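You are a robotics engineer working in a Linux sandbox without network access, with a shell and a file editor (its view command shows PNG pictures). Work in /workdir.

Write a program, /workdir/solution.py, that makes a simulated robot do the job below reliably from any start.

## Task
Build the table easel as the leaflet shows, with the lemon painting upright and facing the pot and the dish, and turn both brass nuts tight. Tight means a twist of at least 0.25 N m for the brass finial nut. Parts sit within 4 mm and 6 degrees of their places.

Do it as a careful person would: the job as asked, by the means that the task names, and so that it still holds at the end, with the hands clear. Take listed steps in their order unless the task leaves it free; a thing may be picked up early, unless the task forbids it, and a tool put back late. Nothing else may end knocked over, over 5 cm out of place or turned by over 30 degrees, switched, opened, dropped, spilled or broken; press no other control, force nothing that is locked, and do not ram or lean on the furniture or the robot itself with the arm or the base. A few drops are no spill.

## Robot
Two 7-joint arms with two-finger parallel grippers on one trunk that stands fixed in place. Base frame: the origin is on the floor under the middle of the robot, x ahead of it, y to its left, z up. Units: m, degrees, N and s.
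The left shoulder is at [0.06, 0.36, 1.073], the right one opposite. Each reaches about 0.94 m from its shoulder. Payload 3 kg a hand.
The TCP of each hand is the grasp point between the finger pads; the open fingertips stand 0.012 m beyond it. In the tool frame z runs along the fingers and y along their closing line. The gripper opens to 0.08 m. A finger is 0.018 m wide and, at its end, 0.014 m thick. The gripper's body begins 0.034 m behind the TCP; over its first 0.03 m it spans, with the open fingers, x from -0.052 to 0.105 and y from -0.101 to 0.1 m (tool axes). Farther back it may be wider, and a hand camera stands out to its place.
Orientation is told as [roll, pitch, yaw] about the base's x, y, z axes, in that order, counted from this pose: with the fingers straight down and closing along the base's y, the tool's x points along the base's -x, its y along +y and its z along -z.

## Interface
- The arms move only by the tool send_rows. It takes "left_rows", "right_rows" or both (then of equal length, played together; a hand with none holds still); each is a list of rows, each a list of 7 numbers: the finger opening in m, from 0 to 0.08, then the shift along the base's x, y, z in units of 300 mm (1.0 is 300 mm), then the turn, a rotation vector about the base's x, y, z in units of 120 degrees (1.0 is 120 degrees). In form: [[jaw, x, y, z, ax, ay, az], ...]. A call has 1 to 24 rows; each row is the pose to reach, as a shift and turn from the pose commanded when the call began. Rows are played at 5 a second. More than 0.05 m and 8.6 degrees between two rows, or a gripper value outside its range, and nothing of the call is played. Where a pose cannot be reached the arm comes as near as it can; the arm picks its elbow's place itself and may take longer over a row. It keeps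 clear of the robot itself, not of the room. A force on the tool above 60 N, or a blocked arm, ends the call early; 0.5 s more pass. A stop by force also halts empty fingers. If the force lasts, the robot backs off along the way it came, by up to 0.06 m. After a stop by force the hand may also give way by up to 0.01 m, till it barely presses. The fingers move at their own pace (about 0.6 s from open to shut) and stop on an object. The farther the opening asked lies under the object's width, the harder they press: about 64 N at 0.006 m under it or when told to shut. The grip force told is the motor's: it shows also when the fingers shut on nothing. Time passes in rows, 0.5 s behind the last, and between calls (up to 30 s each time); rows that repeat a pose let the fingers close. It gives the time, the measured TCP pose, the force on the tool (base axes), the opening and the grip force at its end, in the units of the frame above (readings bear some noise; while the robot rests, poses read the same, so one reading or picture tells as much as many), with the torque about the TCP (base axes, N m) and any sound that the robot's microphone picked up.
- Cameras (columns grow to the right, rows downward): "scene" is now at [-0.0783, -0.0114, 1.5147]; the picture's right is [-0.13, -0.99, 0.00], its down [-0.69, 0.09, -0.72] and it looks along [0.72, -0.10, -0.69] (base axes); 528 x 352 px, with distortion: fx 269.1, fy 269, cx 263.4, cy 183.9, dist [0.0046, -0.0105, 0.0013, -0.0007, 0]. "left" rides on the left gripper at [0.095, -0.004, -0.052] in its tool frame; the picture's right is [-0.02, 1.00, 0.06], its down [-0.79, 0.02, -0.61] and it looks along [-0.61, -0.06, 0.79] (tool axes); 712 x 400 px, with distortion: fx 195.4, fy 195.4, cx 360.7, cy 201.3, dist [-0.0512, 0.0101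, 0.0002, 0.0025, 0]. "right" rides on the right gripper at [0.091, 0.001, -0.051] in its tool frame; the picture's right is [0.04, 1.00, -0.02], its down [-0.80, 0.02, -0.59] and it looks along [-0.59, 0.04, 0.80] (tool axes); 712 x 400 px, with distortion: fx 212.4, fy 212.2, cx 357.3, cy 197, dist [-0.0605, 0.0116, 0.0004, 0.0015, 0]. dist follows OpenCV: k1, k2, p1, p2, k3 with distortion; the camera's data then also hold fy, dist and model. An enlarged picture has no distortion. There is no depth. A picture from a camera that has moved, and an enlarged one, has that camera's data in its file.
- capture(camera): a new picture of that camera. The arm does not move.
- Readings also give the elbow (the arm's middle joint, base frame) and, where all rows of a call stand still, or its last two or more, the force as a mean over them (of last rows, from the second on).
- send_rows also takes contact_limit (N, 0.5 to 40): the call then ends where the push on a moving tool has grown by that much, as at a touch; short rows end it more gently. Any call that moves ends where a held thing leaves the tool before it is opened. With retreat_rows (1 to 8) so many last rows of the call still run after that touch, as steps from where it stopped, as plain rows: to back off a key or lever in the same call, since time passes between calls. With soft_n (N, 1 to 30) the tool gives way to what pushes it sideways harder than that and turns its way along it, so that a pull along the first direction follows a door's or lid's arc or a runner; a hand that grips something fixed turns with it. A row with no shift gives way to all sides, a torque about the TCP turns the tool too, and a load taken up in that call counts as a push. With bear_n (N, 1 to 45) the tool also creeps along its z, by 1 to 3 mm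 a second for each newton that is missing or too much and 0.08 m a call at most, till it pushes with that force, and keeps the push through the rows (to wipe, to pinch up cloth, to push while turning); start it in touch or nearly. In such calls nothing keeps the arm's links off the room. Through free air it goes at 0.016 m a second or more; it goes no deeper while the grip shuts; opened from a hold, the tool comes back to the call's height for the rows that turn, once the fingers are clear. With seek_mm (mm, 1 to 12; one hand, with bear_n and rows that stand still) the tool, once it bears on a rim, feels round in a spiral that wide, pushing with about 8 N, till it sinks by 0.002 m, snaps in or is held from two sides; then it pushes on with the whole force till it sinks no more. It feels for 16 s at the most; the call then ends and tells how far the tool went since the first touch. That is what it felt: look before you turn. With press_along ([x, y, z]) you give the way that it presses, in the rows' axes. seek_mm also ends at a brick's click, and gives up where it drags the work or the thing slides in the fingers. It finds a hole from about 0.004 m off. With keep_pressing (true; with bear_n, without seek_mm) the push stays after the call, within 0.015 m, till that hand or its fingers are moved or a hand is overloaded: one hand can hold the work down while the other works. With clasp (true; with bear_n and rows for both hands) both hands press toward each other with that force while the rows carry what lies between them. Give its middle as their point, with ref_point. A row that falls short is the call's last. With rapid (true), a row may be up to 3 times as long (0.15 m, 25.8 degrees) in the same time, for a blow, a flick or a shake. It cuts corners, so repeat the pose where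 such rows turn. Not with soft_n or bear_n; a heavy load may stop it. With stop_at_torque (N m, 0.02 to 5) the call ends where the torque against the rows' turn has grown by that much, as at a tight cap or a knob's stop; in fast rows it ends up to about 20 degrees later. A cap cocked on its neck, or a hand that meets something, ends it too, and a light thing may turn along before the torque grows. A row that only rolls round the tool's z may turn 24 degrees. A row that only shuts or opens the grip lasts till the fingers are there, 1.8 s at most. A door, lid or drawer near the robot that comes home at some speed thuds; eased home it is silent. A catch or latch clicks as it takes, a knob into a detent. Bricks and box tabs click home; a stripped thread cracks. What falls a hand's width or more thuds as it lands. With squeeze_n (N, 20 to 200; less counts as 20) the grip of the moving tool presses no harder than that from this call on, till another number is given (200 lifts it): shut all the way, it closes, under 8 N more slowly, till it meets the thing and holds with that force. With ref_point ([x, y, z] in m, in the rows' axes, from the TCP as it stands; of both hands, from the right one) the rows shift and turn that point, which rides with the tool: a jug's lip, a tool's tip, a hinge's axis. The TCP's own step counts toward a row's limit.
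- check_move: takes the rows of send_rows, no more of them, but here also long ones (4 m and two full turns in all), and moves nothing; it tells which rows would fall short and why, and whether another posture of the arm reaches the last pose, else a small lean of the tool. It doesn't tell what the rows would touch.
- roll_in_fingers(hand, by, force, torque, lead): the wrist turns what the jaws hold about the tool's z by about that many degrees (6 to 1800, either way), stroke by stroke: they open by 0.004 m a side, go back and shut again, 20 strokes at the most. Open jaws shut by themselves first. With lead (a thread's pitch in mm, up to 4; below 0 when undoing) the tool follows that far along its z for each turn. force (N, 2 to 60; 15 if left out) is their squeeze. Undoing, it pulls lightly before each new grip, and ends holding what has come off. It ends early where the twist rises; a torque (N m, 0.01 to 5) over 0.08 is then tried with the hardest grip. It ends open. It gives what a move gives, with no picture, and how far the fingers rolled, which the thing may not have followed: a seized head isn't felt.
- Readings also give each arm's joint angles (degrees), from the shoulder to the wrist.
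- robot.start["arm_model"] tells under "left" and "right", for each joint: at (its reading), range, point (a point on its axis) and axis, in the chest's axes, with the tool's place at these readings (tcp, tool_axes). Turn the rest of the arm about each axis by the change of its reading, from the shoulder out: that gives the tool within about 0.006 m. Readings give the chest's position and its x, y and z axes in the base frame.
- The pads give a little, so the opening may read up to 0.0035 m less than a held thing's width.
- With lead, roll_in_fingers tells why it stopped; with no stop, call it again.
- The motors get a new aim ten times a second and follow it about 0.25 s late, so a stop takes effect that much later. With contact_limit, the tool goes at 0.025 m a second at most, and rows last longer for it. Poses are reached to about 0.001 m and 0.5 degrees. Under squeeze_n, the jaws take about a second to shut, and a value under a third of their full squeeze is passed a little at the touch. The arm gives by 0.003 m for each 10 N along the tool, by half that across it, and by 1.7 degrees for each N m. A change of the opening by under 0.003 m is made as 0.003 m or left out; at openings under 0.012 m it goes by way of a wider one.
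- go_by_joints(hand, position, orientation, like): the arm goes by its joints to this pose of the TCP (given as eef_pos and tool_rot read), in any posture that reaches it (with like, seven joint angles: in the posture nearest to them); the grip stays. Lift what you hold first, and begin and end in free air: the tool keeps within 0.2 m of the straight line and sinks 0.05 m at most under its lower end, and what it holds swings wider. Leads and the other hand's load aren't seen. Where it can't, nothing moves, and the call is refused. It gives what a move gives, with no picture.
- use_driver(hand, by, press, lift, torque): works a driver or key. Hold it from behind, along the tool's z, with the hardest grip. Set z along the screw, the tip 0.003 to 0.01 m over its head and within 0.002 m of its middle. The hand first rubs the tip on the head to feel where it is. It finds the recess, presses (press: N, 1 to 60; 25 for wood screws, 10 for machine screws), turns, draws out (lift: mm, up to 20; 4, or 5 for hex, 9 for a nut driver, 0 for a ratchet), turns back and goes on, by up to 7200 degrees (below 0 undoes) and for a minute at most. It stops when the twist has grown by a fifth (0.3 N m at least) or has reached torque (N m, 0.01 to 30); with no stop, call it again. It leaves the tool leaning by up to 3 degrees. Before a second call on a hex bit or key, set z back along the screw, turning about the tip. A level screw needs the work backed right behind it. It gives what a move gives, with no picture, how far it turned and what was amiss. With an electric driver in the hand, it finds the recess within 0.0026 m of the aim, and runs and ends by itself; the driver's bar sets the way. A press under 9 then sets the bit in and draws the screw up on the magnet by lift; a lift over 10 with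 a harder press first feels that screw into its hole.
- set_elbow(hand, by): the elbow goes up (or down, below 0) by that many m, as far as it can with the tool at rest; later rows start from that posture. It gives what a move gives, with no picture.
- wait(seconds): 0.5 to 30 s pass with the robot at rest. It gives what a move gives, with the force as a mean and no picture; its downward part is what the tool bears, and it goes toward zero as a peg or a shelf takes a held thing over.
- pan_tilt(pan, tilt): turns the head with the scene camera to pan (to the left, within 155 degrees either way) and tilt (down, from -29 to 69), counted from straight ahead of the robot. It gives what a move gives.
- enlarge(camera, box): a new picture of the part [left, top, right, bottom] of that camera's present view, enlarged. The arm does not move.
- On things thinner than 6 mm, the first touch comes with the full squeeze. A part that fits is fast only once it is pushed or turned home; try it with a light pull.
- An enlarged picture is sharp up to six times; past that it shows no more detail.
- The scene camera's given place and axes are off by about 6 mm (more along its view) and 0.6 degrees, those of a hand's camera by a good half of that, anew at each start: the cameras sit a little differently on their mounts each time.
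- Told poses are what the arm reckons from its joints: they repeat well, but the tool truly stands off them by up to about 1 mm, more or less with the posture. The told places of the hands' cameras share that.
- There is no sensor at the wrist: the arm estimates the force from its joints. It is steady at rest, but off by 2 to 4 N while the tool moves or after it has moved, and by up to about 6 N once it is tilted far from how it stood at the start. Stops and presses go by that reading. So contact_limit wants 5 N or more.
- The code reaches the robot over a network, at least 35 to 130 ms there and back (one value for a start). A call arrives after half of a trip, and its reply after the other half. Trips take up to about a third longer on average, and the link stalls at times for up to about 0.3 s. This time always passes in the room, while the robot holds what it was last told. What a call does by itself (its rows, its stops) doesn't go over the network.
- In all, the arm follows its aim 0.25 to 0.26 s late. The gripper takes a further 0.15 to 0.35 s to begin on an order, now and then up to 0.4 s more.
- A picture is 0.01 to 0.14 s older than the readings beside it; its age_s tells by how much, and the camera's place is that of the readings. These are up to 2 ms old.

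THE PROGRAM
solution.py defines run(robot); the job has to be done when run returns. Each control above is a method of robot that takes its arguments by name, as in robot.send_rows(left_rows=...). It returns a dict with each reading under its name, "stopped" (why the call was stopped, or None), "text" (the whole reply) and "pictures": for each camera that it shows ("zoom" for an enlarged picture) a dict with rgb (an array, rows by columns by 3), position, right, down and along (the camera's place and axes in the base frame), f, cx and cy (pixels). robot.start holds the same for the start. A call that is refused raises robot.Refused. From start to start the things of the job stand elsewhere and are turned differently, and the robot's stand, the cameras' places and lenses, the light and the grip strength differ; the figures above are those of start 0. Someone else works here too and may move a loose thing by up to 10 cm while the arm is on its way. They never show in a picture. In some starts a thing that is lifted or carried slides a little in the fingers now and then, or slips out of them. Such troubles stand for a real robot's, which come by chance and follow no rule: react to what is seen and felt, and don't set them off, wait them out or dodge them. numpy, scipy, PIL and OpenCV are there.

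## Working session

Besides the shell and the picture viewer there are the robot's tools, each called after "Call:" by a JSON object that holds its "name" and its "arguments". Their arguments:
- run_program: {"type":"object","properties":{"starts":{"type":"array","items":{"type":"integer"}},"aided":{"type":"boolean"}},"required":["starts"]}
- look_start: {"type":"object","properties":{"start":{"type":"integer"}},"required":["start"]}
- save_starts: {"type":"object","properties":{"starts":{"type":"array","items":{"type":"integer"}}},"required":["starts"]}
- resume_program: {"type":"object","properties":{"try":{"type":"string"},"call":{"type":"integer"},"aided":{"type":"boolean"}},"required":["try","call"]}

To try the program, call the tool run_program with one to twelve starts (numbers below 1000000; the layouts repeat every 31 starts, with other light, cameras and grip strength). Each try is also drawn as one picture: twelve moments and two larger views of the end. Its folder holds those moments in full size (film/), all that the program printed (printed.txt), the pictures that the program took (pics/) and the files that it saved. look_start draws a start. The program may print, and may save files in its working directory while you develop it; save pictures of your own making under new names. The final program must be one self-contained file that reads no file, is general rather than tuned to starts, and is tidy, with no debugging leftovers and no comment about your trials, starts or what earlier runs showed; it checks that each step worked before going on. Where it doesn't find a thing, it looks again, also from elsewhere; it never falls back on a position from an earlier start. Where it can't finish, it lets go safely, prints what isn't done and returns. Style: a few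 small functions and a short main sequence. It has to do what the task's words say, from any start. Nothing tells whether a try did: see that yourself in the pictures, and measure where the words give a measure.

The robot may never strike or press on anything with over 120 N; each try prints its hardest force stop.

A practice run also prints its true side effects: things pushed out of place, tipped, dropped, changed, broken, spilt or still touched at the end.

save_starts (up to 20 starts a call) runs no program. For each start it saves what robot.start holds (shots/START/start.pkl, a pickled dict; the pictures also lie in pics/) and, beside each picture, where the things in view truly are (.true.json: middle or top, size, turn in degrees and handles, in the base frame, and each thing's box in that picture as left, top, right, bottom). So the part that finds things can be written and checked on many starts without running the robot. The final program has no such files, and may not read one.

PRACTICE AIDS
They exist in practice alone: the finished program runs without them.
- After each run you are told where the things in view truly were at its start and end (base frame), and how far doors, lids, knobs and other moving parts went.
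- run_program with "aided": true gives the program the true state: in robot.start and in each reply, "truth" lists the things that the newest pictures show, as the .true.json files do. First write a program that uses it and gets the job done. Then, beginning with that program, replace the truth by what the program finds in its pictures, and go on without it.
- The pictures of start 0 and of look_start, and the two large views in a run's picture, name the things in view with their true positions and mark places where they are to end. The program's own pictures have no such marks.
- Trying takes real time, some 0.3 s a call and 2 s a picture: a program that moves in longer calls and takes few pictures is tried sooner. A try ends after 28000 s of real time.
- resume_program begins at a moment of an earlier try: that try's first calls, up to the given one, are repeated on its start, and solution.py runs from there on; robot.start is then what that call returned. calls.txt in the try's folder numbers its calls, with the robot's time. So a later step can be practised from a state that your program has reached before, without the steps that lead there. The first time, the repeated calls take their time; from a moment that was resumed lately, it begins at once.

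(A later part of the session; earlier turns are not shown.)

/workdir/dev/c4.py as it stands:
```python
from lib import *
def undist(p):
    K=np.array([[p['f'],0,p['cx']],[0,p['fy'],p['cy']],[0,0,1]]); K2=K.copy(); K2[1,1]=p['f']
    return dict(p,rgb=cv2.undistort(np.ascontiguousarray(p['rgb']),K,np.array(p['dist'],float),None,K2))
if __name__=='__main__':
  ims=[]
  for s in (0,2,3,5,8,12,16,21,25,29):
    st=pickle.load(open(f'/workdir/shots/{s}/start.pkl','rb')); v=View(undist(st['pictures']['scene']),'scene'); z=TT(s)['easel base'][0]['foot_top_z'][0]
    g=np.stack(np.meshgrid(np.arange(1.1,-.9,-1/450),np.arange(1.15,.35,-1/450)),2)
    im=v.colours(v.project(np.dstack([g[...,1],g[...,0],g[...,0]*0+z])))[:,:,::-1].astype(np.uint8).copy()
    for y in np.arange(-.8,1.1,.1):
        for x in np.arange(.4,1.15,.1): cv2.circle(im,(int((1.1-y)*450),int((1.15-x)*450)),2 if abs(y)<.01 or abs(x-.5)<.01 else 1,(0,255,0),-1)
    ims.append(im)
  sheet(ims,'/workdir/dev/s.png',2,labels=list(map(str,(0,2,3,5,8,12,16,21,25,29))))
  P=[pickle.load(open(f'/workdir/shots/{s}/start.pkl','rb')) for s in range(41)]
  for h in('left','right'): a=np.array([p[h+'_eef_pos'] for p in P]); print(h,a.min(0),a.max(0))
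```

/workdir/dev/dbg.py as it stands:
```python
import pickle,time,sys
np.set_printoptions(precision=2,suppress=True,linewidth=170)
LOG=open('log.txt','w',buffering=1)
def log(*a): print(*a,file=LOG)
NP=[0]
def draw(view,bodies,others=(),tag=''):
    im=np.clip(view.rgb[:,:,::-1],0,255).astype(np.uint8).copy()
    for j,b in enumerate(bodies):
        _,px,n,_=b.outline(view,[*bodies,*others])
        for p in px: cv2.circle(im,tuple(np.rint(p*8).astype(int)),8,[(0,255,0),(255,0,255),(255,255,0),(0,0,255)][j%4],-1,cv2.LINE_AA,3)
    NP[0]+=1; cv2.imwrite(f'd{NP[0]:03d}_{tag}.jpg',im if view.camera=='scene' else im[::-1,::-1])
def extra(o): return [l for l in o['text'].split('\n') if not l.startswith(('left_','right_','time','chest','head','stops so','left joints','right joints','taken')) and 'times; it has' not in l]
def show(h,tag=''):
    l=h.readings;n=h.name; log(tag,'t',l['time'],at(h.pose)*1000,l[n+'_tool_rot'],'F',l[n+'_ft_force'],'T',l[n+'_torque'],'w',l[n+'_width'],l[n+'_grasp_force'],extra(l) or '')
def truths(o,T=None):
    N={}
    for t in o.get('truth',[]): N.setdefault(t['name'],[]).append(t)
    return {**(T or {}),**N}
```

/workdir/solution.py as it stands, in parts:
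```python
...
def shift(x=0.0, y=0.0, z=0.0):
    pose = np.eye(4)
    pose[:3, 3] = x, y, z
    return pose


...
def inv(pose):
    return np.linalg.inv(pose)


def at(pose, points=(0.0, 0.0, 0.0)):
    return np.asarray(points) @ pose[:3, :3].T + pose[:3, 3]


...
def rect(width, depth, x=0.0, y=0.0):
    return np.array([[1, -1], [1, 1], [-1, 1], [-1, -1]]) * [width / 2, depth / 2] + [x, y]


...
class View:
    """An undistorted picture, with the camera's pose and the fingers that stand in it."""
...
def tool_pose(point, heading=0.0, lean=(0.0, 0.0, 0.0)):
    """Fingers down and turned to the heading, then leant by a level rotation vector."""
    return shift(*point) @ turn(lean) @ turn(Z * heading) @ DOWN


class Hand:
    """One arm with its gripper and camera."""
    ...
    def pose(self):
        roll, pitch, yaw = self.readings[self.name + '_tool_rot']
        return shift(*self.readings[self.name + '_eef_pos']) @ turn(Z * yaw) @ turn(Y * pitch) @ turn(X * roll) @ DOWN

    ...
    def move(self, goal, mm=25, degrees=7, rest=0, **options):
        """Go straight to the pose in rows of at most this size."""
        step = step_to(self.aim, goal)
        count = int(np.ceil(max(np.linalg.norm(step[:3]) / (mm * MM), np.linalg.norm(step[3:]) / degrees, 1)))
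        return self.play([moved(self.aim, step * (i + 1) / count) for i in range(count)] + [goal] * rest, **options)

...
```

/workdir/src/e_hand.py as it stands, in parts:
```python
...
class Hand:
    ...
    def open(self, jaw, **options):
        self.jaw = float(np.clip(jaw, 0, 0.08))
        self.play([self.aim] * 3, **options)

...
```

View /workdir/start0/pics/000_scene.png

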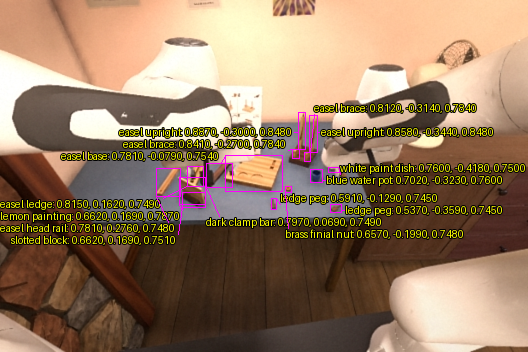

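View /workdir/dev/lay.png

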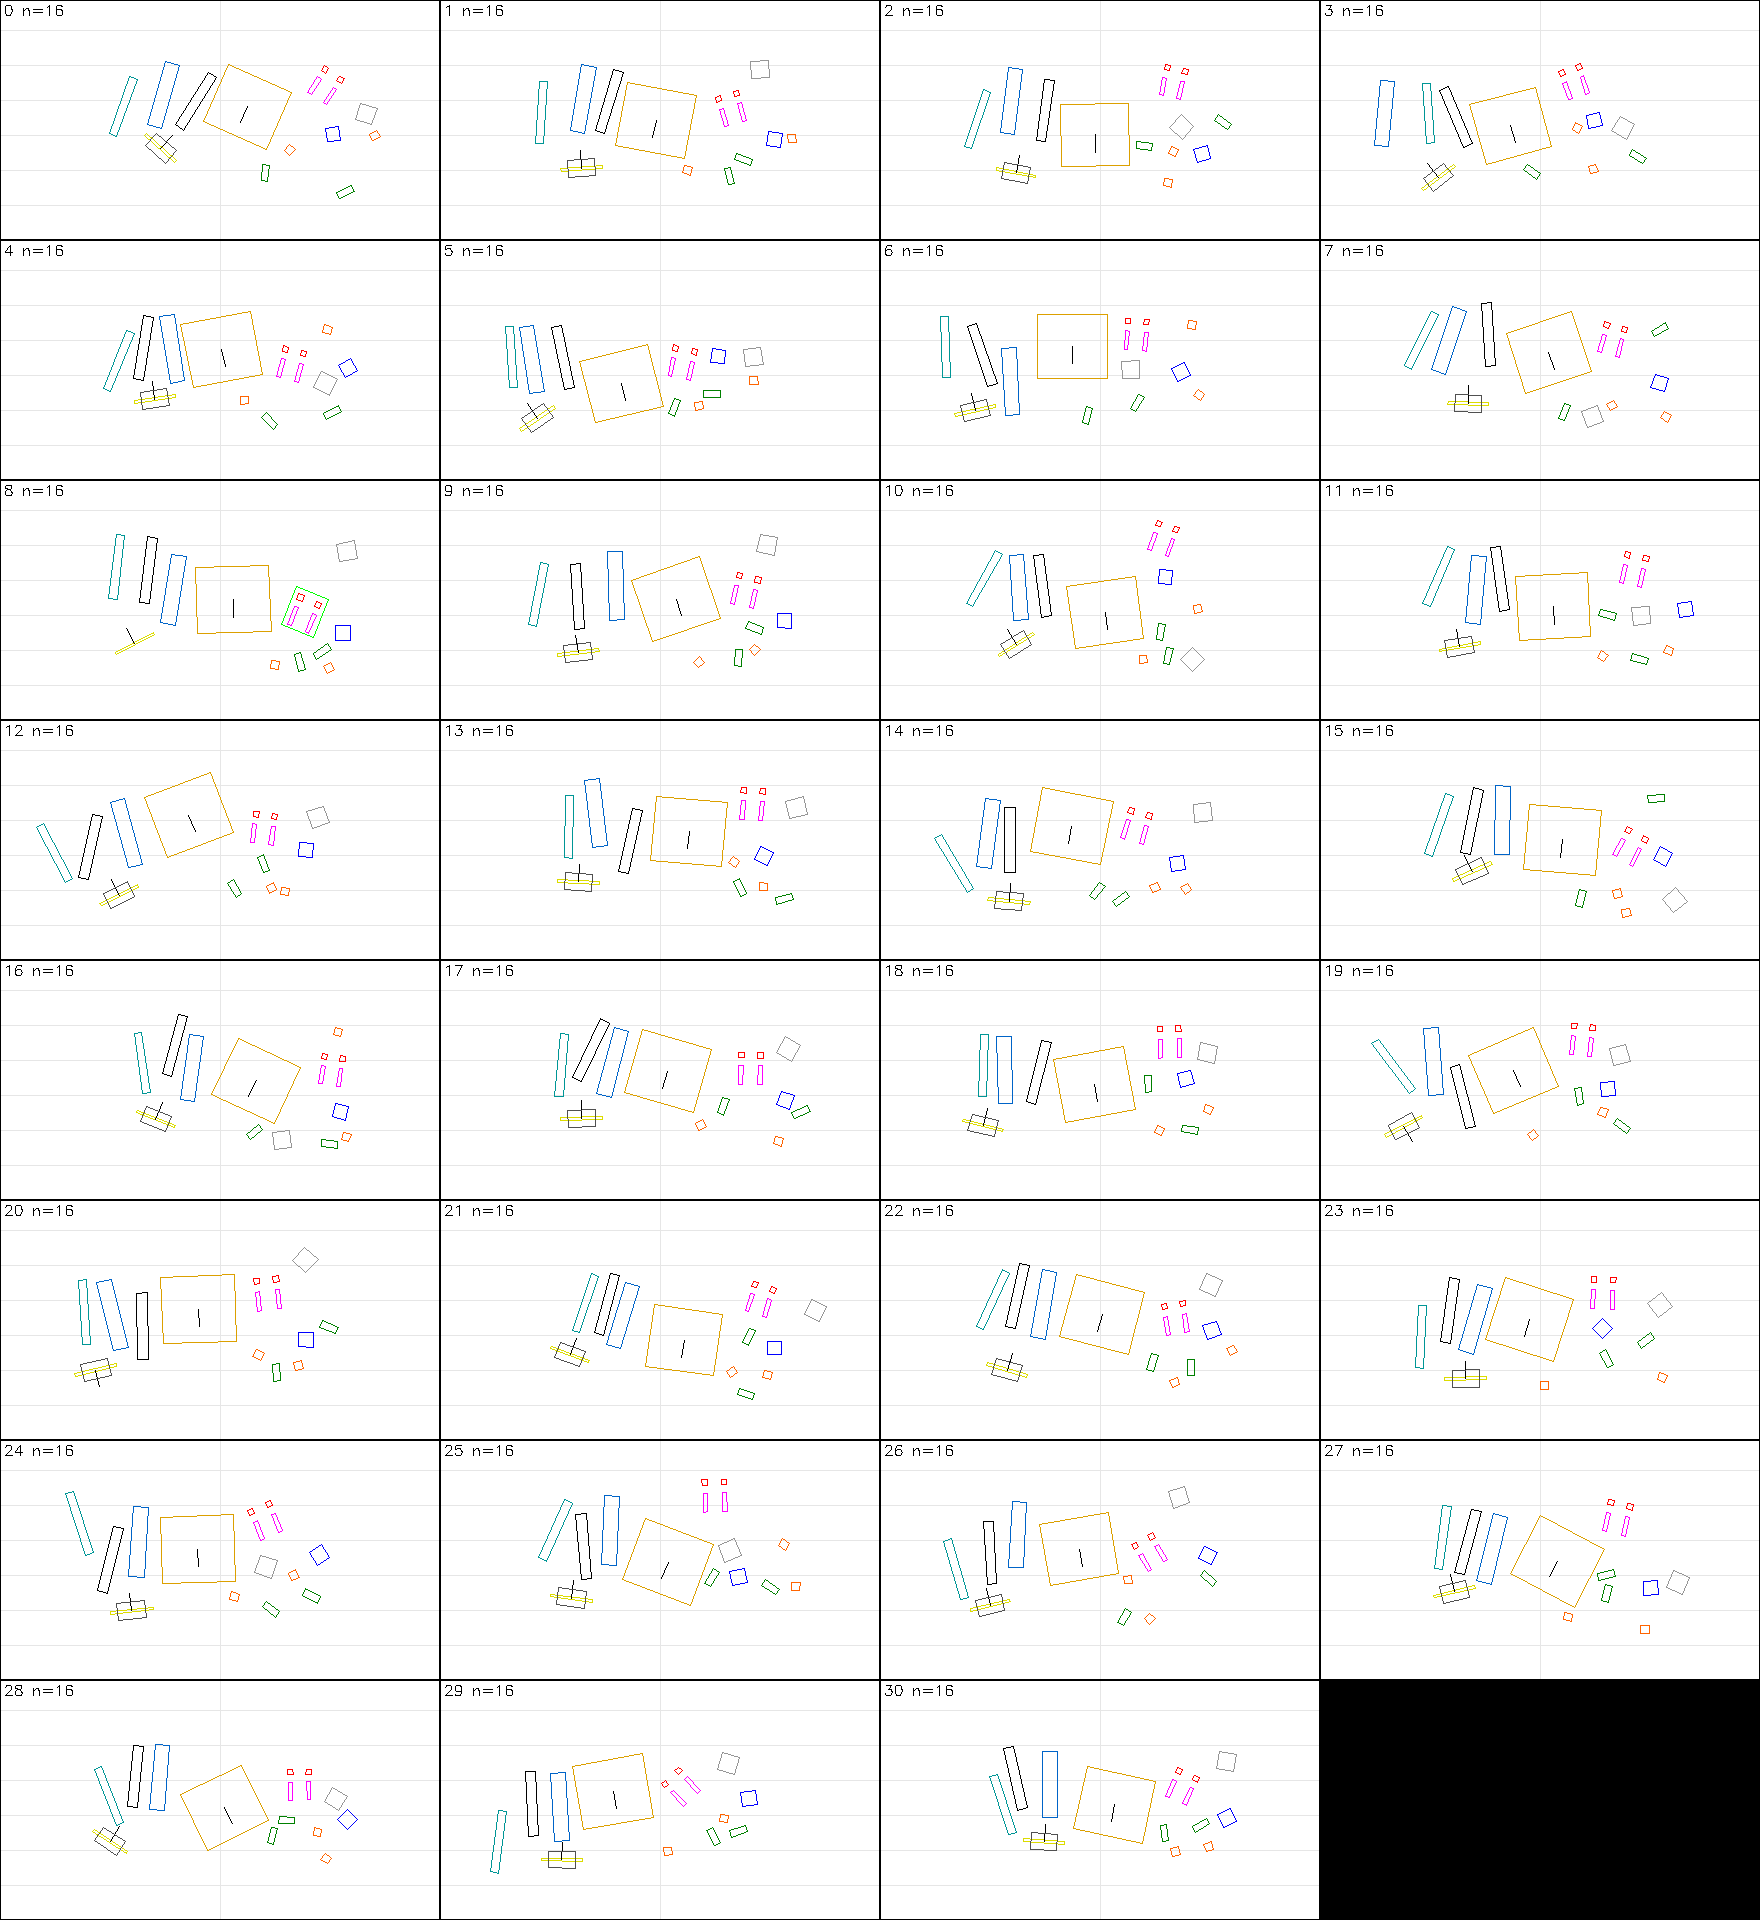

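```bash
cd /workdir && cat dev/e3.py dev/e5.py dev/truth.py dev/sheet.py dev/c5.py; ls runs/010_start21 runs/010_start21/pics | head -50; python -c "
import json,glob
f=glob.glob('shots/0/pics/*scene*.true.json')[0]
d=json.load(open(f))
print(json.dumps(d)[:3500])"
```

```text
def run(robot):
    rd=dict(robot.start); L,R=Hand(robot,'left',rd),Hand(robot,'right',rd); T=truths(robot.start)
    L.mount=moved(np.eye(4),np.array([.5e-3,.32e-3,-.84e-3,.02,-.27,-.11])); R.mount=moved(np.eye(4),np.array([-.29e-3,-1.24e-3,4.87e-3,.08,-.18,.13]))
    sc=.9323e-3; base=Body('base',upright_at([.68426,-.06858,.76282],-97.72),sc); table=.76282-26*sc
    L.move(tool_pose([.4,.28,1.1])); R.move(tool_pose([.7,-.15,1.0]),rest=2)
    p0=R.aim
    for ax,st in ((0,.2e-3),(1,.2e-3),(2,.2e-3),(4,.1)):
        out=[]
        for k in (1,2,3,4,5,6,7,8,7,6,5,4,3,2,1,0):
            d=np.zeros(6); d[ax]=k*st; R.move(moved(p0,d)); out.append(step_to(p0,R.pose)*[1e3,1e3,1e3,1,1,1])
        log('axis',ax); log(np.array(out).T[[0,2,4] if ax!=1 else [1,3]])
    t=T['easel upright'][1]; up=Body('upright',upright_at([*t['centre'][:2],table+5*sc],t['yaw']),sc)
    hd=t['yaw']-90
    R.move(tool_pose(up.point(0,60,260),hd),rest=2); v=R.look(up.corners()); search(up.doubt(1,1),[v]); refine([up],[v]); draw(v,[up],tag='up'); log(at(up.pose)*1000,yaw_of(up.pose),tilt_of(up.pose))
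    hd=yaw_of(up.pose)-90
    R.jaw=.035; R.move(tool_pose(up.point(0,0,250),hd)); R.move(tool_pose(up.point(0,0,186),hd),8); show(R,'at'); R.open(0); show(R,'shut')
    for dz in (1,1,2,4,8,20,40): R.move(shift(0,0,dz*MM)@R.aim,5,rest=2); show(R,'lift')
    grip=inv(tool_pose(up.point(0,0,186),hd))@up.pose
    goal=base.frame(75,25,6)@turn(Z*180)
    R.move(shift(0,0,.05)@goal@inv(grip)); R.move(goal@inv(grip),10,rest=2)
    for i in range(3):
        up.pose=R.pose@grip; v=R.look([up.point(),up.point(0,0,80),base.point(75,25,0)],.025); v2=R.look(up.corners())
        refine([up.doubt(1,1,up.point(0,0,186)),base.doubt(1,[.01,.01,.3])],[v,v2]); draw(v,[up,base],tag='held');draw(v2,[up,base],tag='held')
        log('grip change',step_to(R.pose@grip,up.pose)*[1e3,1e3,1e3,1,1,1]); grip=inv(R.pose)@up.pose
        goal=base.frame(75,25,4-i)@turn(Z*180); e=step_to(up.pose,goal); log('err',e*[1e3,1e3,1e3,1,1,1])
        if i: e[3:]=0
        R.move(moved(R.aim,e,at(up.pose)),rest=1)
    for i in range(14):
        R.move(shift(0,0,-2*MM)@R.aim,1,rest=2); log(base.local(at(R.pose@grip)),end=' ') if 0 else show(R,str(base.local(at(R.pose@grip))))
        if R.force[2]>40: break
    R.open(.035); show(R,'open'); up.pose=R.pose@grip
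    R.move(shift(0,0,.06)@R.aim); R.move(shift(-.08,0,0)@R.aim,rest=2); v=R.look(np.vstack([up.corners(),base.corners()])); draw(v,[up,base],tag='in')
    o=robot.capture(camera='right'); log([t for t in o['truth'] if 'upr' in t['name'] or 'base' in t['name']])
    R.jaw=0; R.move(tool_pose(base.point(0,-125,60))); R.move(tool_pose(base.point(0,-112,0)),10)
    for y in range(-108,-90,2): R.move(tool_pose(base.point(0,y,0)),1,rest=2); show(R,'push')
    R.move(tool_pose(base.point(0,-125,0))); R.move(tool_pose(base.point(0,-125,160)))
def run(robot):
    rd=dict(robot.start); L,R=Hand(robot,'left',rd),Hand(robot,'right',rd)
    L.mount=moved(np.eye(4),np.array([.5e-3,.32e-3,-.84e-3,.02,-.27,-.11]))
    out=[]
    R.move(tool_pose([.6,-.2,.8]),rest=2)
    for p,hd,lean in (([.5,-.05,1.3],-90,X*20),([.55,.2,1.05],-90,-X*50),([.72,.0,1.1],-150,Y*25)):
        L.move(tool_pose([.5,.2,1.3],-90)); L.move(tool_pose(p,hd,lean),rest=2)
        v=L.look([[.5,-.15,1.0]],.2); out.append((v.rgb.astype(np.uint8),v.pose,v.focal,v.centre,R.pose,rd['right_joint angles']))
    pickle.dump(out,open('hand.pkl','wb'))
    L.move(tool_pose([.5,.2,1.3],-90)); L.move(tool_pose([.42,.26,1.27])); R.move(tool_pose([.6,-.2,1.0]));R.move(tool_pose([.42,-.3,1.27]))
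    log(rd['text'])
    robot.pan_tilt(pan=0,tilt=43); robot.capture(camera='scene')
    log(robot.check_move(right_rows=[[.08,1,1,-1,0,0,-.9],[.08,2,1,-1,0,0,0]]))
    # two hands close together, as for a hand-over
    L.jaw=.04;R.jaw=.06
    L.move(tool_pose([.67,0,1.0],-90)); R.move(tool_pose([.67,-.25,1.0],90,X*45))
    for y in (-.16,-.13,-.11,-.1,-.09,-.08): R.move(tool_pose([.67,y,1.0],90,X*45),10,rest=1); show(R,y); show(L)
import json,glob
def things(s):
    out=[]
    for f in sorted(glob.glob(f'/workdir/shots/{s}/pics/*.true.json')):
        for t in json.load(open(f))['things']:
            if not any(t['name']==o['name'] and t['centre']==o['centre'] for o in out): out.append(t)
    return sorted(out,key=lambda t:t['name'])
if __name__=='__main__':
    import sys
    for s in sys.argv[1:]:
        print('---',s)
        for t in things(s): print({k:v for k,v in t.items() if k!='box'})
import sys,cv2,numpy as np
def sheet(files,out,cols=4,scale=1,rot=False,labels=None):
    ims=[]
    for i,f in enumerate(files):
        im=cv2.imread(f) if isinstance(f,str) else f
        if rot: im=im[::-1,::-1].copy()
        if scale!=1: im=cv2.resize(im,None,fx=scale,fy=scale,interpolation=cv2.INTER_AREA if scale<1 else cv2.INTER_CUBIC)
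        im=im.copy()
        t=labels[i] if labels else (f.replace('/pics','').replace('runs/','').replace('shots/','')[-28:-4] if isinstance(f,str) else str(i))
        cv2.putText(im,t,(3,14),0,.45,(0,0,0),3);cv2.putText(im,t,(3,14),0,.45,(0,255,255),1)
        ims.append(im)
    H=max(i.shape[0] for i in ims);W=max(i.shape[1] for i in ims)
    ims=[cv2.copyMakeBorder(i,0,H-i.shape[0],0,W-i.shape[1],0) for i in ims]
    while len(ims)%cols: ims.append(ims[0]*0)
    cv2.imwrite(out,np.vstack([np.hstack(ims[i:i+cols]) for i in range(0,len(ims),cols)]))
if __name__=='__main__':
    sheet(sys.argv[5:],sys.argv[1],int(sys.argv[2]),float(sys.argv[3]),sys.argv[4]=='1')
from c4 import *
def fk(m,q):
    T=shift(0,0,1.0728); out=[]
    for p,a,d in zip(m['point'],m['axis'],np.array(q)-m['at']):
        out.append((at(T,p),T[:3,:3]@np.array(a))); T=T@shift(*p)@turn(np.array(a)*d)@shift(*-np.array(p))
    return out
if __name__=='__main__':
  st=pickle.load(open(f'/workdir/shots/0/start.pkl','rb'))
  def ray(c,px):
    p=st['pictures'][c];K=np.array([[p['f'],0,p['cx']],[0,p['fy'],p['cy']],[0,0,1]]); x=cv2.undistortPoints(np.array([[px]],float),K,np.array(p['dist'],float))[0,0]
    return p['position'],p['right']*x[0]+p['down']*x[1]+p['along']
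  for a,b in ((('scene',(160,316)),('left',(600,176))),(('scene',(60,212)),('right',(620,137)))):
    (p,d),(q,e)=ray(*a),ray(*b); t=np.linalg.solve(np.c_[d[:2],-e[:2]],(q-p)[:2]); print('post',(p+d*t[0])[:2]*1000)
  for c,px in (('left',(468,105)),('right',(523,103)),('left',(487,0))): p,d=ray(c,px); print('floor',(p-d*p[2]/d[2])*1000)
  for c,px in (('right',(258,135)),('right',(600,178)),('right',(283,320))): p,d=ray(c,px); print('table',(p+d*(.742-p[2])/d[2])*1000)
  SHAPES['fore']=Shape().solid(rect(110,175,0,37),-52,260)
  ims=[]
  for s in (2,5,24,9):
    st=pickle.load(open(f'/workdir/shots/{s}/start.pkl','rb')); bs=[]
    for h,side in(('left',1),('right',-1)):
        m=st['arm_model'][h]; J=fk(m,m['at']); W,a6=J[5]; z=J[4][1]*side; y=a6*-side; P=shift(*W); P[:3,:3]=np.c_[np.cross(y,z),y,z]; bs.append(Body('fore',P,MM))
    v=View(undist(st['pictures']['scene']),'scene')
    g=np.stack(np.meshgrid(np.arange(-120,330,.5),np.arange(-100,160,.5)),2); k=1 if s!=5 else 0
    im=v.colours(v.project(at(bs[k].pose,g@np.array([Z,Y])*MM)))[:,:,::-1].astype(np.uint8).copy(); print(bs[k].local(v.eye))
    for x in range(-120,330,20):
        for y in range(-100,160,20): cv2.circle(im,((x+120)*2,(y+100)*2),2 if x==0 or y==0 else 1,(0,160,0),-1)
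runs/010_start21:
calls.txt
film
film.png
hand.pkl
log.txt
pics
printed.txt
solution.py

runs/010_start21/pics:
000_left.json
000_left.png
000_right.json
000_right.png
000_scene.json
000_scene.png
005_zoom.json
005_zoom.png
009_zoom.json
009_zoom.png
013_zoom.json
013_zoom.png
021_scene.json
021_scene.png
{"time_s": 0.0, "things": [{"name": "easel base", "centre": [0.781, -0.079, 0.754], "size": [0.197, 0.178, 0.024], "yaw": -114.0, "tilt": 0, "foot_top_z": [0.742, 0.766], "box": [225, 155, 282, 191]}, {"name": "easel upright", "centre": [0.887, -0.3, 0.848], "size": [0.015, 0.015, 0.205], "yaw": 57.0, "tilt": 0, "foot_top_z": [0.746, 0.951], "box": [298, 112, 305, 149]}, {"name": "easel brace", "centre": [0.841, -0.27, 0.784], "size": [0.011, 0.052, 0.047], "yaw": -123.0, "tilt": 0, "foot_top_z": [0.76, 0.807], "box": [292, 149, 299, 158]}, {"name": "ledge peg", "centre": [0.591, -0.129, 0.745], "size": [0.019, 0.046, 0.008], "yaw": -94.0, "tilt": 0, "foot_top_z": [0.741, 0.749], "box": [271, 198, 276, 209]}, {"name": "easel upright", "centre": [0.858, -0.344, 0.848], "size": [0.015, 0.015, 0.205], "yaw": 57.0, "tilt": 0, "foot_top_z": [0.746, 0.951], "box": [309, 115, 317, 152]}, {"name": "easel brace", "centre": [0.812, -0.314, 0.784], "size": [0.011, 0.052, 0.047], "yaw": -123.0, "tilt": 0, "foot_top_z": [0.76, 0.807], "box": [304, 152, 310, 161]}, {"name": "ledge peg", "centre": [0.537, -0.359, 0.745], "size": [0.019, 0.046, 0.008], "yaw": -154.0, "tilt": 0, "foot_top_z": [0.741, 0.749], "box": [330, 204, 341, 212]}, {"name": "easel ledge", "centre": [0.815, 0.162, 0.749], "size": [0.188, 0.041, 0.015], "yaw": -16.0, "tilt": 0, "foot_top_z": [0.742, 0.757], "box": [187, 166, 203, 186]}, {"name": "lemon painting", "centre": [0.662, 0.169, 0.787], "size": [0.115, 0.008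, 0.083], "yaw": 48.0, "tilt": 0, "foot_top_z": [0.745, 0.828], "box": [179, 177, 205, 204]}, {"name": "dark clamp bar", "centre": [0.797, 0.069, 0.749], "size": [0.178, 0.028, 0.014], "yaw": -32.0, "tilt": 0, "foot_top_z": [0.742, 0.756], "box": [206, 163, 232, 187]}, {"name": "easel head rail", "centre": [0.781, 0.276, 0.748], "size": [0.173, 0.023, 0.012], "yaw": -20.0, "tilt": 0, "foot_top_z": [0.742, 0.754], "box": [156, 168, 180, 196]}, {"name": "blue water pot", "centre": [0.702, -0.323, 0.76], "size": [0.039, 0.039, 0.038], "yaw": 7.0, "tilt": 0, "foot_top_z": [0.742, 0.779], "box": [310, 169, 322, 182]}, {"name": "white paint dish", "centre": [0.76, -0.418, 0.75], "size": [0.049, 0.049, 0.017], "yaw": -19.0, "tilt": 0, "foot_top_z": [0.742, 0.758], "box": [328, 167, 339, 172]}, {"name": "brass finial nut", "centre": [0.699, -0.442, 0.748], "size": [0.023, 0.021, 0.012], "yaw": -61.0, "tilt": 0, "foot_top_z": [0.742, 0.754]}, {"name": "brass finial nut", "centre": [0.657, -0.199, 0.748], "size": [0.023, 0.021, 0.012], "yaw": -44.0, "tilt": 0, "foot_top_z": [0.742, 0.754], "box": [285, 186, 291, 192]}, {"name": "slotted block", "centre": [0.662, 0.169, 0.751], "size": [0.075, 0.047, 0.019], "yaw": -132.0, "tilt": 0, "foot_top_z": [0.741, 0.76], "box": [182, 192, 205, 207]}]}
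```

```bash
cd /workdir && ls runs/005_start2/pics/*.png | tr '\n' ' '; echo; ls runs/007_start21/pics/*.png | xargs -n1 basename | tr '\n' ' '; cat dev/e2.py; cat runs/010_start21/log.txt | head -40
```

```text
runs/005_start2/pics/000_left.png runs/005_start2/pics/000_right.png runs/005_start2/pics/000_scene.png runs/005_start2/pics/003_left.png runs/005_start2/pics/004_zoom.png runs/005_start2/pics/005_zoom.png runs/005_start2/pics/006_zoom.png runs/005_start2/pics/007_zoom.png runs/005_start2/pics/008_zoom.png runs/005_start2/pics/009_zoom.png runs/005_start2/pics/010_zoom.png runs/005_start2/pics/013_left.png runs/005_start2/pics/014_zoom.png runs/005_start2/pics/015_zoom.png runs/005_start2/pics/016_zoom.png runs/005_start2/pics/018_left.png runs/005_start2/pics/019_zoom.png runs/005_start2/pics/023_right.png runs/005_start2/pics/024_zoom.png runs/005_start2/pics/025_zoom.png runs/005_start2/pics/026_zoom.png runs/005_start2/pics/027_zoom.png runs/005_start2/pics/030_right.png runs/005_start2/pics/031_zoom.png runs/005_start2/pics/032_zoom.png runs/005_start2/pics/033_zoom.png runs/005_start2/pics/034_zoom.png runs/005_start2/pics/035_zoom.png runs/005_start2/pics/036_zoom.png 
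000_left.png 000_right.png 000_scene.png 007_zoom.png 012_zoom.png 016_zoom.png 021_zoom.png 026_zoom.png 031_zoom.png 035_zoom.png 040_zoom.png 045_zoom.png 050_zoom.png 055_zoom.png 058_zoom.png 061_zoom.png 062_zoom.png 064_zoom.png 065_zoom.png 066_zoom.png 074_zoom.png 078_zoom.png 083_zoom.png 088_zoom.png 092_zoom.png 097_zoom.png 102_zoom.png 106_zoom.png 111_zoom.png 116_zoom.png 121_zoom.png 123_zoom.png 126_zoom.png 128_zoom.png 133_scene.png 134_zoom.png 135_zoom.png def run(robot):
    g=Rig(robot); T=truths(robot.start); B=C(T['easel base'][0])+[0,0,.012]
    t0=time.time()
    g.move('left',[0.36,0.3,1.1],ori())
    for h,m in (('right',1),('left',-1)):
        g.move(h,[0.55,-.1*m,1.05],ori())
        for yaw,pitch,roll,d in ((0,0,0,.26),(0,-25,0,.28),(0,0,0,.4),(0,-10,30,.28),(0,-10,-20,.28),(45,0,0,.28),(90,-10,0,.28),(90,0,-25,.3),(150,20,0,.3),(40,0,0,.36),(-30,-10,0,.3)):
            p,R=g.aim(h,B,d,ori(yaw*m,pitch,roll*m),24)
            print(h,yaw,pitch,roll,p)
            g.fine(h,p,R,2,True); g.show(h); g.zoom(h,B,.24)
        if m==1:
            g.move(h,[0.55,-.3,1.05],ori(30))
            for t in T['easel brace']:
                g.move(h,[0.76,-.33,.87],ori(70,-15),hold=2); g.zoom(h,C(t),.08)
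            g.zoom(h,C(T['easel upright'][1]),.24)
            g.move(h,[0.72,-.26,.87],ori(30,-15),hold=2); g.zoom(h,C(t),.12); g.zoom(h,C(T['easel upright'][1]),.24); g.zoom(h,C(T['easel upright'][1])+[0,0,.085],.05)
        else:
            X=C(T['lemon painting'][0])
            g.move(h,*g.aim(h,X,.25,ori(-20,-10)),hold=2); g.zoom(h,X,.14)
            g.move(h,[.62,.24,.98],ori(-90),hold=2); g.zoom(h,X,.14)
            g.move(h,[.66,.22,.92],ori(-170),hold=2); g.zoom(h,X,.14)
            g.move(h,[.55,.22,1.05],ori(-80))
        g.move(h,[0.36,-.3*m,1.1],ori())
    robot.pan_tilt(pan=0,tilt=42)
    robot.capture(camera='scene')
    robot.enlarge(camera='scene',box=[150,110,280,230]);robot.enlarge(camera='scene',box=[260,110,400,230])
    print(time.time()-t0)
time: 34.7
left_eef_pos: [0.3681, 0.3072, 1.3163]
left_tool_rot: [5.7, 2.4, 13.9]
left_ft_force: [1.7, 0.0, -0.7]
left_torque: [-0.06, 0.4, -0.01]
left_width: 0.0801
left_grasp_force: 0.1
left_joint angles: [-0.3, -36.9, 7.8, 115.6, 0.2, 105.1, 19.7]
left_elbow: [-0.0641, 0.348, 1.3751]
right_eef_pos: [0.4193, -0.3005, 1.2697]
right_tool_rot: [0.0, 0.0, 0.0]
right_ft_force: [0.1, 0.0, -0.4]
right_torque: [0.12, 0.01, 0.14]
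right_width: 0.0801
right_grasp_force: 0.0
right_joint angles: [4.5, -33.5, 3.4, 121.6, 1.9, 91.8, 7.4]
right_elbow: [-0.0459, -0.3628, 1.382]
right joints allow a turn about the tool's z of: [190.0, -300.0]
chest position: [0.0, -0.0, 1.0729]
chest axes: [[1.0, 0.0, -0.0001], [0.0, 1.0, 0.0], [0.0001, 0.0, 1.0]]
head pan, tilt: [-4.4, 44.8]
{'stopped': None, 'text': 'right hand would fall short: row 2 (row 2: the arm is stretched; short by 0.246 m and 89.0 degrees; no clear posture reaches the last pose from here)', 'right hand would fall short': 'row 2 (row 2: the arm is stretched; short by 0.246 m and 89.0 degrees; no clear posture reaches the last pose from here)', 'pictures': {}}
-0.16 t 46.5 [ 670.1 -159.9 1000.1] [0.0, -45.2, 89.9] F [-1.1, -3.4, 0.0] T [0.32, -0.08, 0.04] w 0.0601 0.0 
 t 46.5 [ 617.6   47.2 1046.2] [5.9, 2.3, -75.9] F [-1.1, -1.6, -0.6] T [0.18, -0.06, 0.13] w 0.04 0.0 
-0.13 t 47.9 [ 670.2 -129.6 1000.3] [0.0, -45.2, 89.9] F [-0.4, 0.8, -0.2] T [-0.22, -0.18, 0.06] w 0.0601 0.1 
 t 47.9 [ 617.7   47.2 1046.2] [5.9, 2.3, -75.9] F [-1.1, -1.6, -0.7] T [0.18, -0.03, 0.12] w 0.04 0.0 
-0.11 t 49.2 [ 670.3 -109.9 1000.5] [0.0, -45.2, 89.9] F [0.4, 1.7, 0.1] T [-0.08, 0.0, 0.15] w 0.0601 0.0 
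 t 49.2 [ 617.6   47.3 1046.2] [5.9, 2.3, -75.9] F [-0.6, -1.2, -0.7] T [0.08, -0.06, 0.18] w 0.04 0.0 
-0.1 t 50.2 [ 669.7 -100.   999.8] [0.0, -45.2, 89.9] F [1.6, 0.7, 0.8] T [0.01, -0.1, 0.28] w 0.0601 0.1 
 t 50.2 [ 617.6   47.2 1046.1] [5.9, 2.3, -75.9] F [-0.9, -1.1, -0.4] T [0.09, -0.12, 0.14] w 0.04 0.1 
-0.09 t 51.4 [ 669.8  -90.2 1000.1] [0.0, -45.2, 89.9] F [-2.2, -1.1, -0.2] T [0.19, -0.2, 0.09] w 0.0601 0.1 
 t 51.4 [ 617.7   47.2 1046.2] [5.9, 2.3, -75.9] F [-0.7, -1.2, -0.4] T [0.11, -0.1, 0.15] w 0.04 0.1 
-0.08 t 52.3 [ 670.2  -80.1 1000. ] [0.0, -45.2, 89.9] F [-0.7, 1.2, 0.3] T [-0.13, -0.18, 0.16] w 0.0601 0.1 
 t 52.3 [ 617.7   47.1 1046.2] [5.9, 2.3, -75.9] F [-0.8, -1.2, -0.2] T [0.1, -0.11, 0.15] w 0.04 0.0 
```

```bash
cd /workdir && python dev/sheet.py dev/s.png 3 0.85 1 runs/005_start2/pics/00[4-9]_zoom.png runs/005_start2/pics/010_zoom.png runs/005_start2/pics/02[4-7]_zoom.png runs/005_start2/pics/03[1-6]_zoom.png runs/005_start2/pics/014_zoom.png && python -c "
import cv2; print(cv2.imread('/workdir/dev/s.png').shape)"
```

```text
(2028, 1815, 3)
```

View /workdir/dev/s.png

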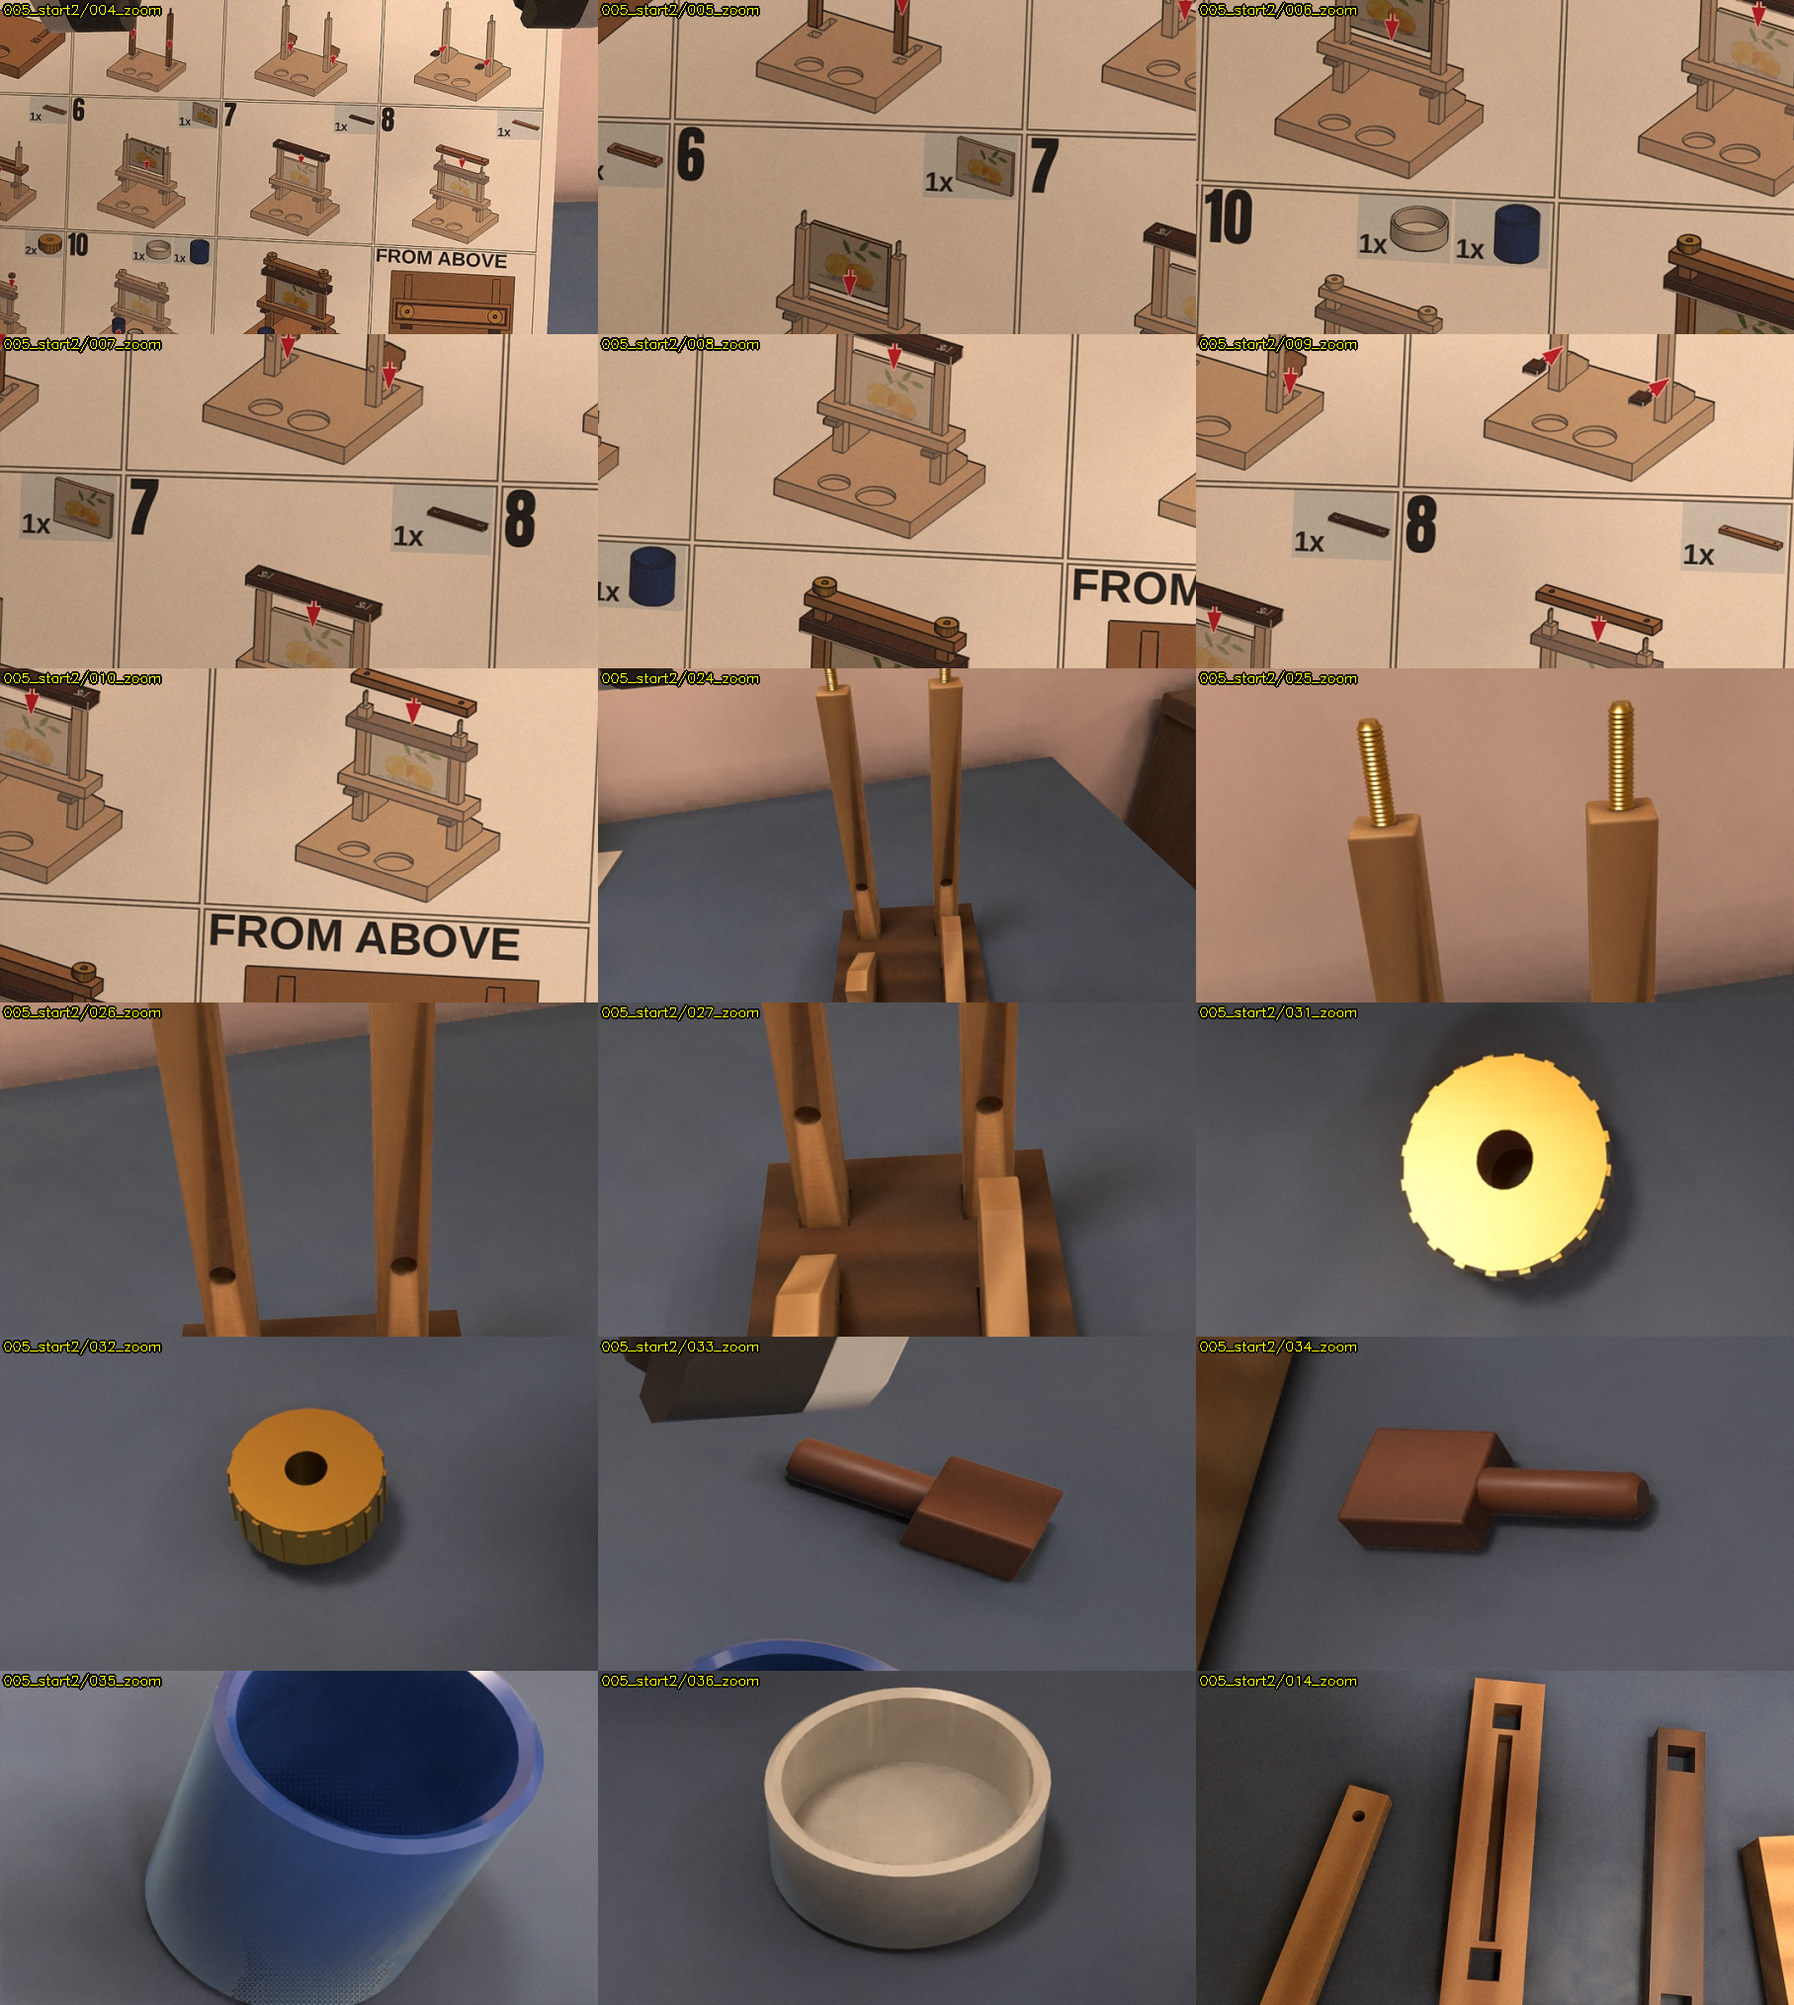

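```bash
cd /workdir && cat > dev/e6.py <<'EOF'
def look(robot,name,lens,told,points,margin=.0):
    local = at(inv(told), np.atleast_2d(points))
    depth = np.maximum(local[:, 2:], 0.03)
    flat = np.clip(np.vstack([(local[:, :2] + sign * margin) / depth for sign in (-1, 1)]), -1.6, 1.6)
    square = (flat ** 2).sum(1, keepdims=True)
    k1, k2 = lens['dist'][:2]
    pixels = flat * (1 + k1 * square + k2 * square ** 2) * lens['f'] + [lens['cx'], lens['cy']]
    size = np.array(lens['rgb'].shape[1::-1]) - 1
    low, high = np.clip(pixels.min(0), 0, size), np.clip(pixels.max(0), 0, size)
    half = size / 2 * np.clip(((high - low) / size).max(), 1 / 6, 1)
    middle = np.clip((low + high) / 2, half, size - half)
    return robot.enlarge(camera=name, box=np.r_[middle - half, middle + half].tolist())
def run(robot):
    rd=dict(robot.start); L,R=Hand(robot,'left',rd),Hand(robot,'right',rd); TR=[]
    for h in (L,R):
        h.move(shift(0,0,.1)@h.aim,45); h.move(tool_pose([.42,.27*h.side,1.27]),45)
    o=robot.pan_tilt(pan=0,tilt=43); log(o.keys(),o['pictures'].keys())
    sc=o['pictures'].get('scene') or robot.capture(camera='scene')['pictures']['scene']
    tiles=[np.c_[rect(.55,.62,.75,y),[.74]*4] for y in (.28,-.26)]
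    for t in tiles: TR.append(look(robot,'scene',sc,View(sc,'scene').told,t).get('truth'))
    for h in (L,R):
        for t in tiles: TR.append(look(robot,h.name,h.lens,h.pose@h.camera,t).get('truth'))
    TR.append(robot.capture(camera='scene').get('truth'))
    for h in (L,R):
        h.move(tool_pose([.74,.25*h.side,1.2],-90*h.side,X*10*h.side),45,8,rest=1)
        for t in tiles: TR.append(look(robot,h.name,h.lens,h.pose@h.camera,t).get('truth'))
        TR.append(robot.capture(camera=h.name).get('truth')); show(h)
        h.move(tool_pose([.42,.27*h.side,1.27]),45,8)
    pickle.dump(TR,open('truth.pkl','wb'))
    R.move(tool_pose([.95,-.27,1.27]),45); log(rd['text']); log([k for k in rd])
EOF
cat src/[a-e]_*.py dev/dbg.py dev/e6.py > solution.py
```

```text
(no output)
```

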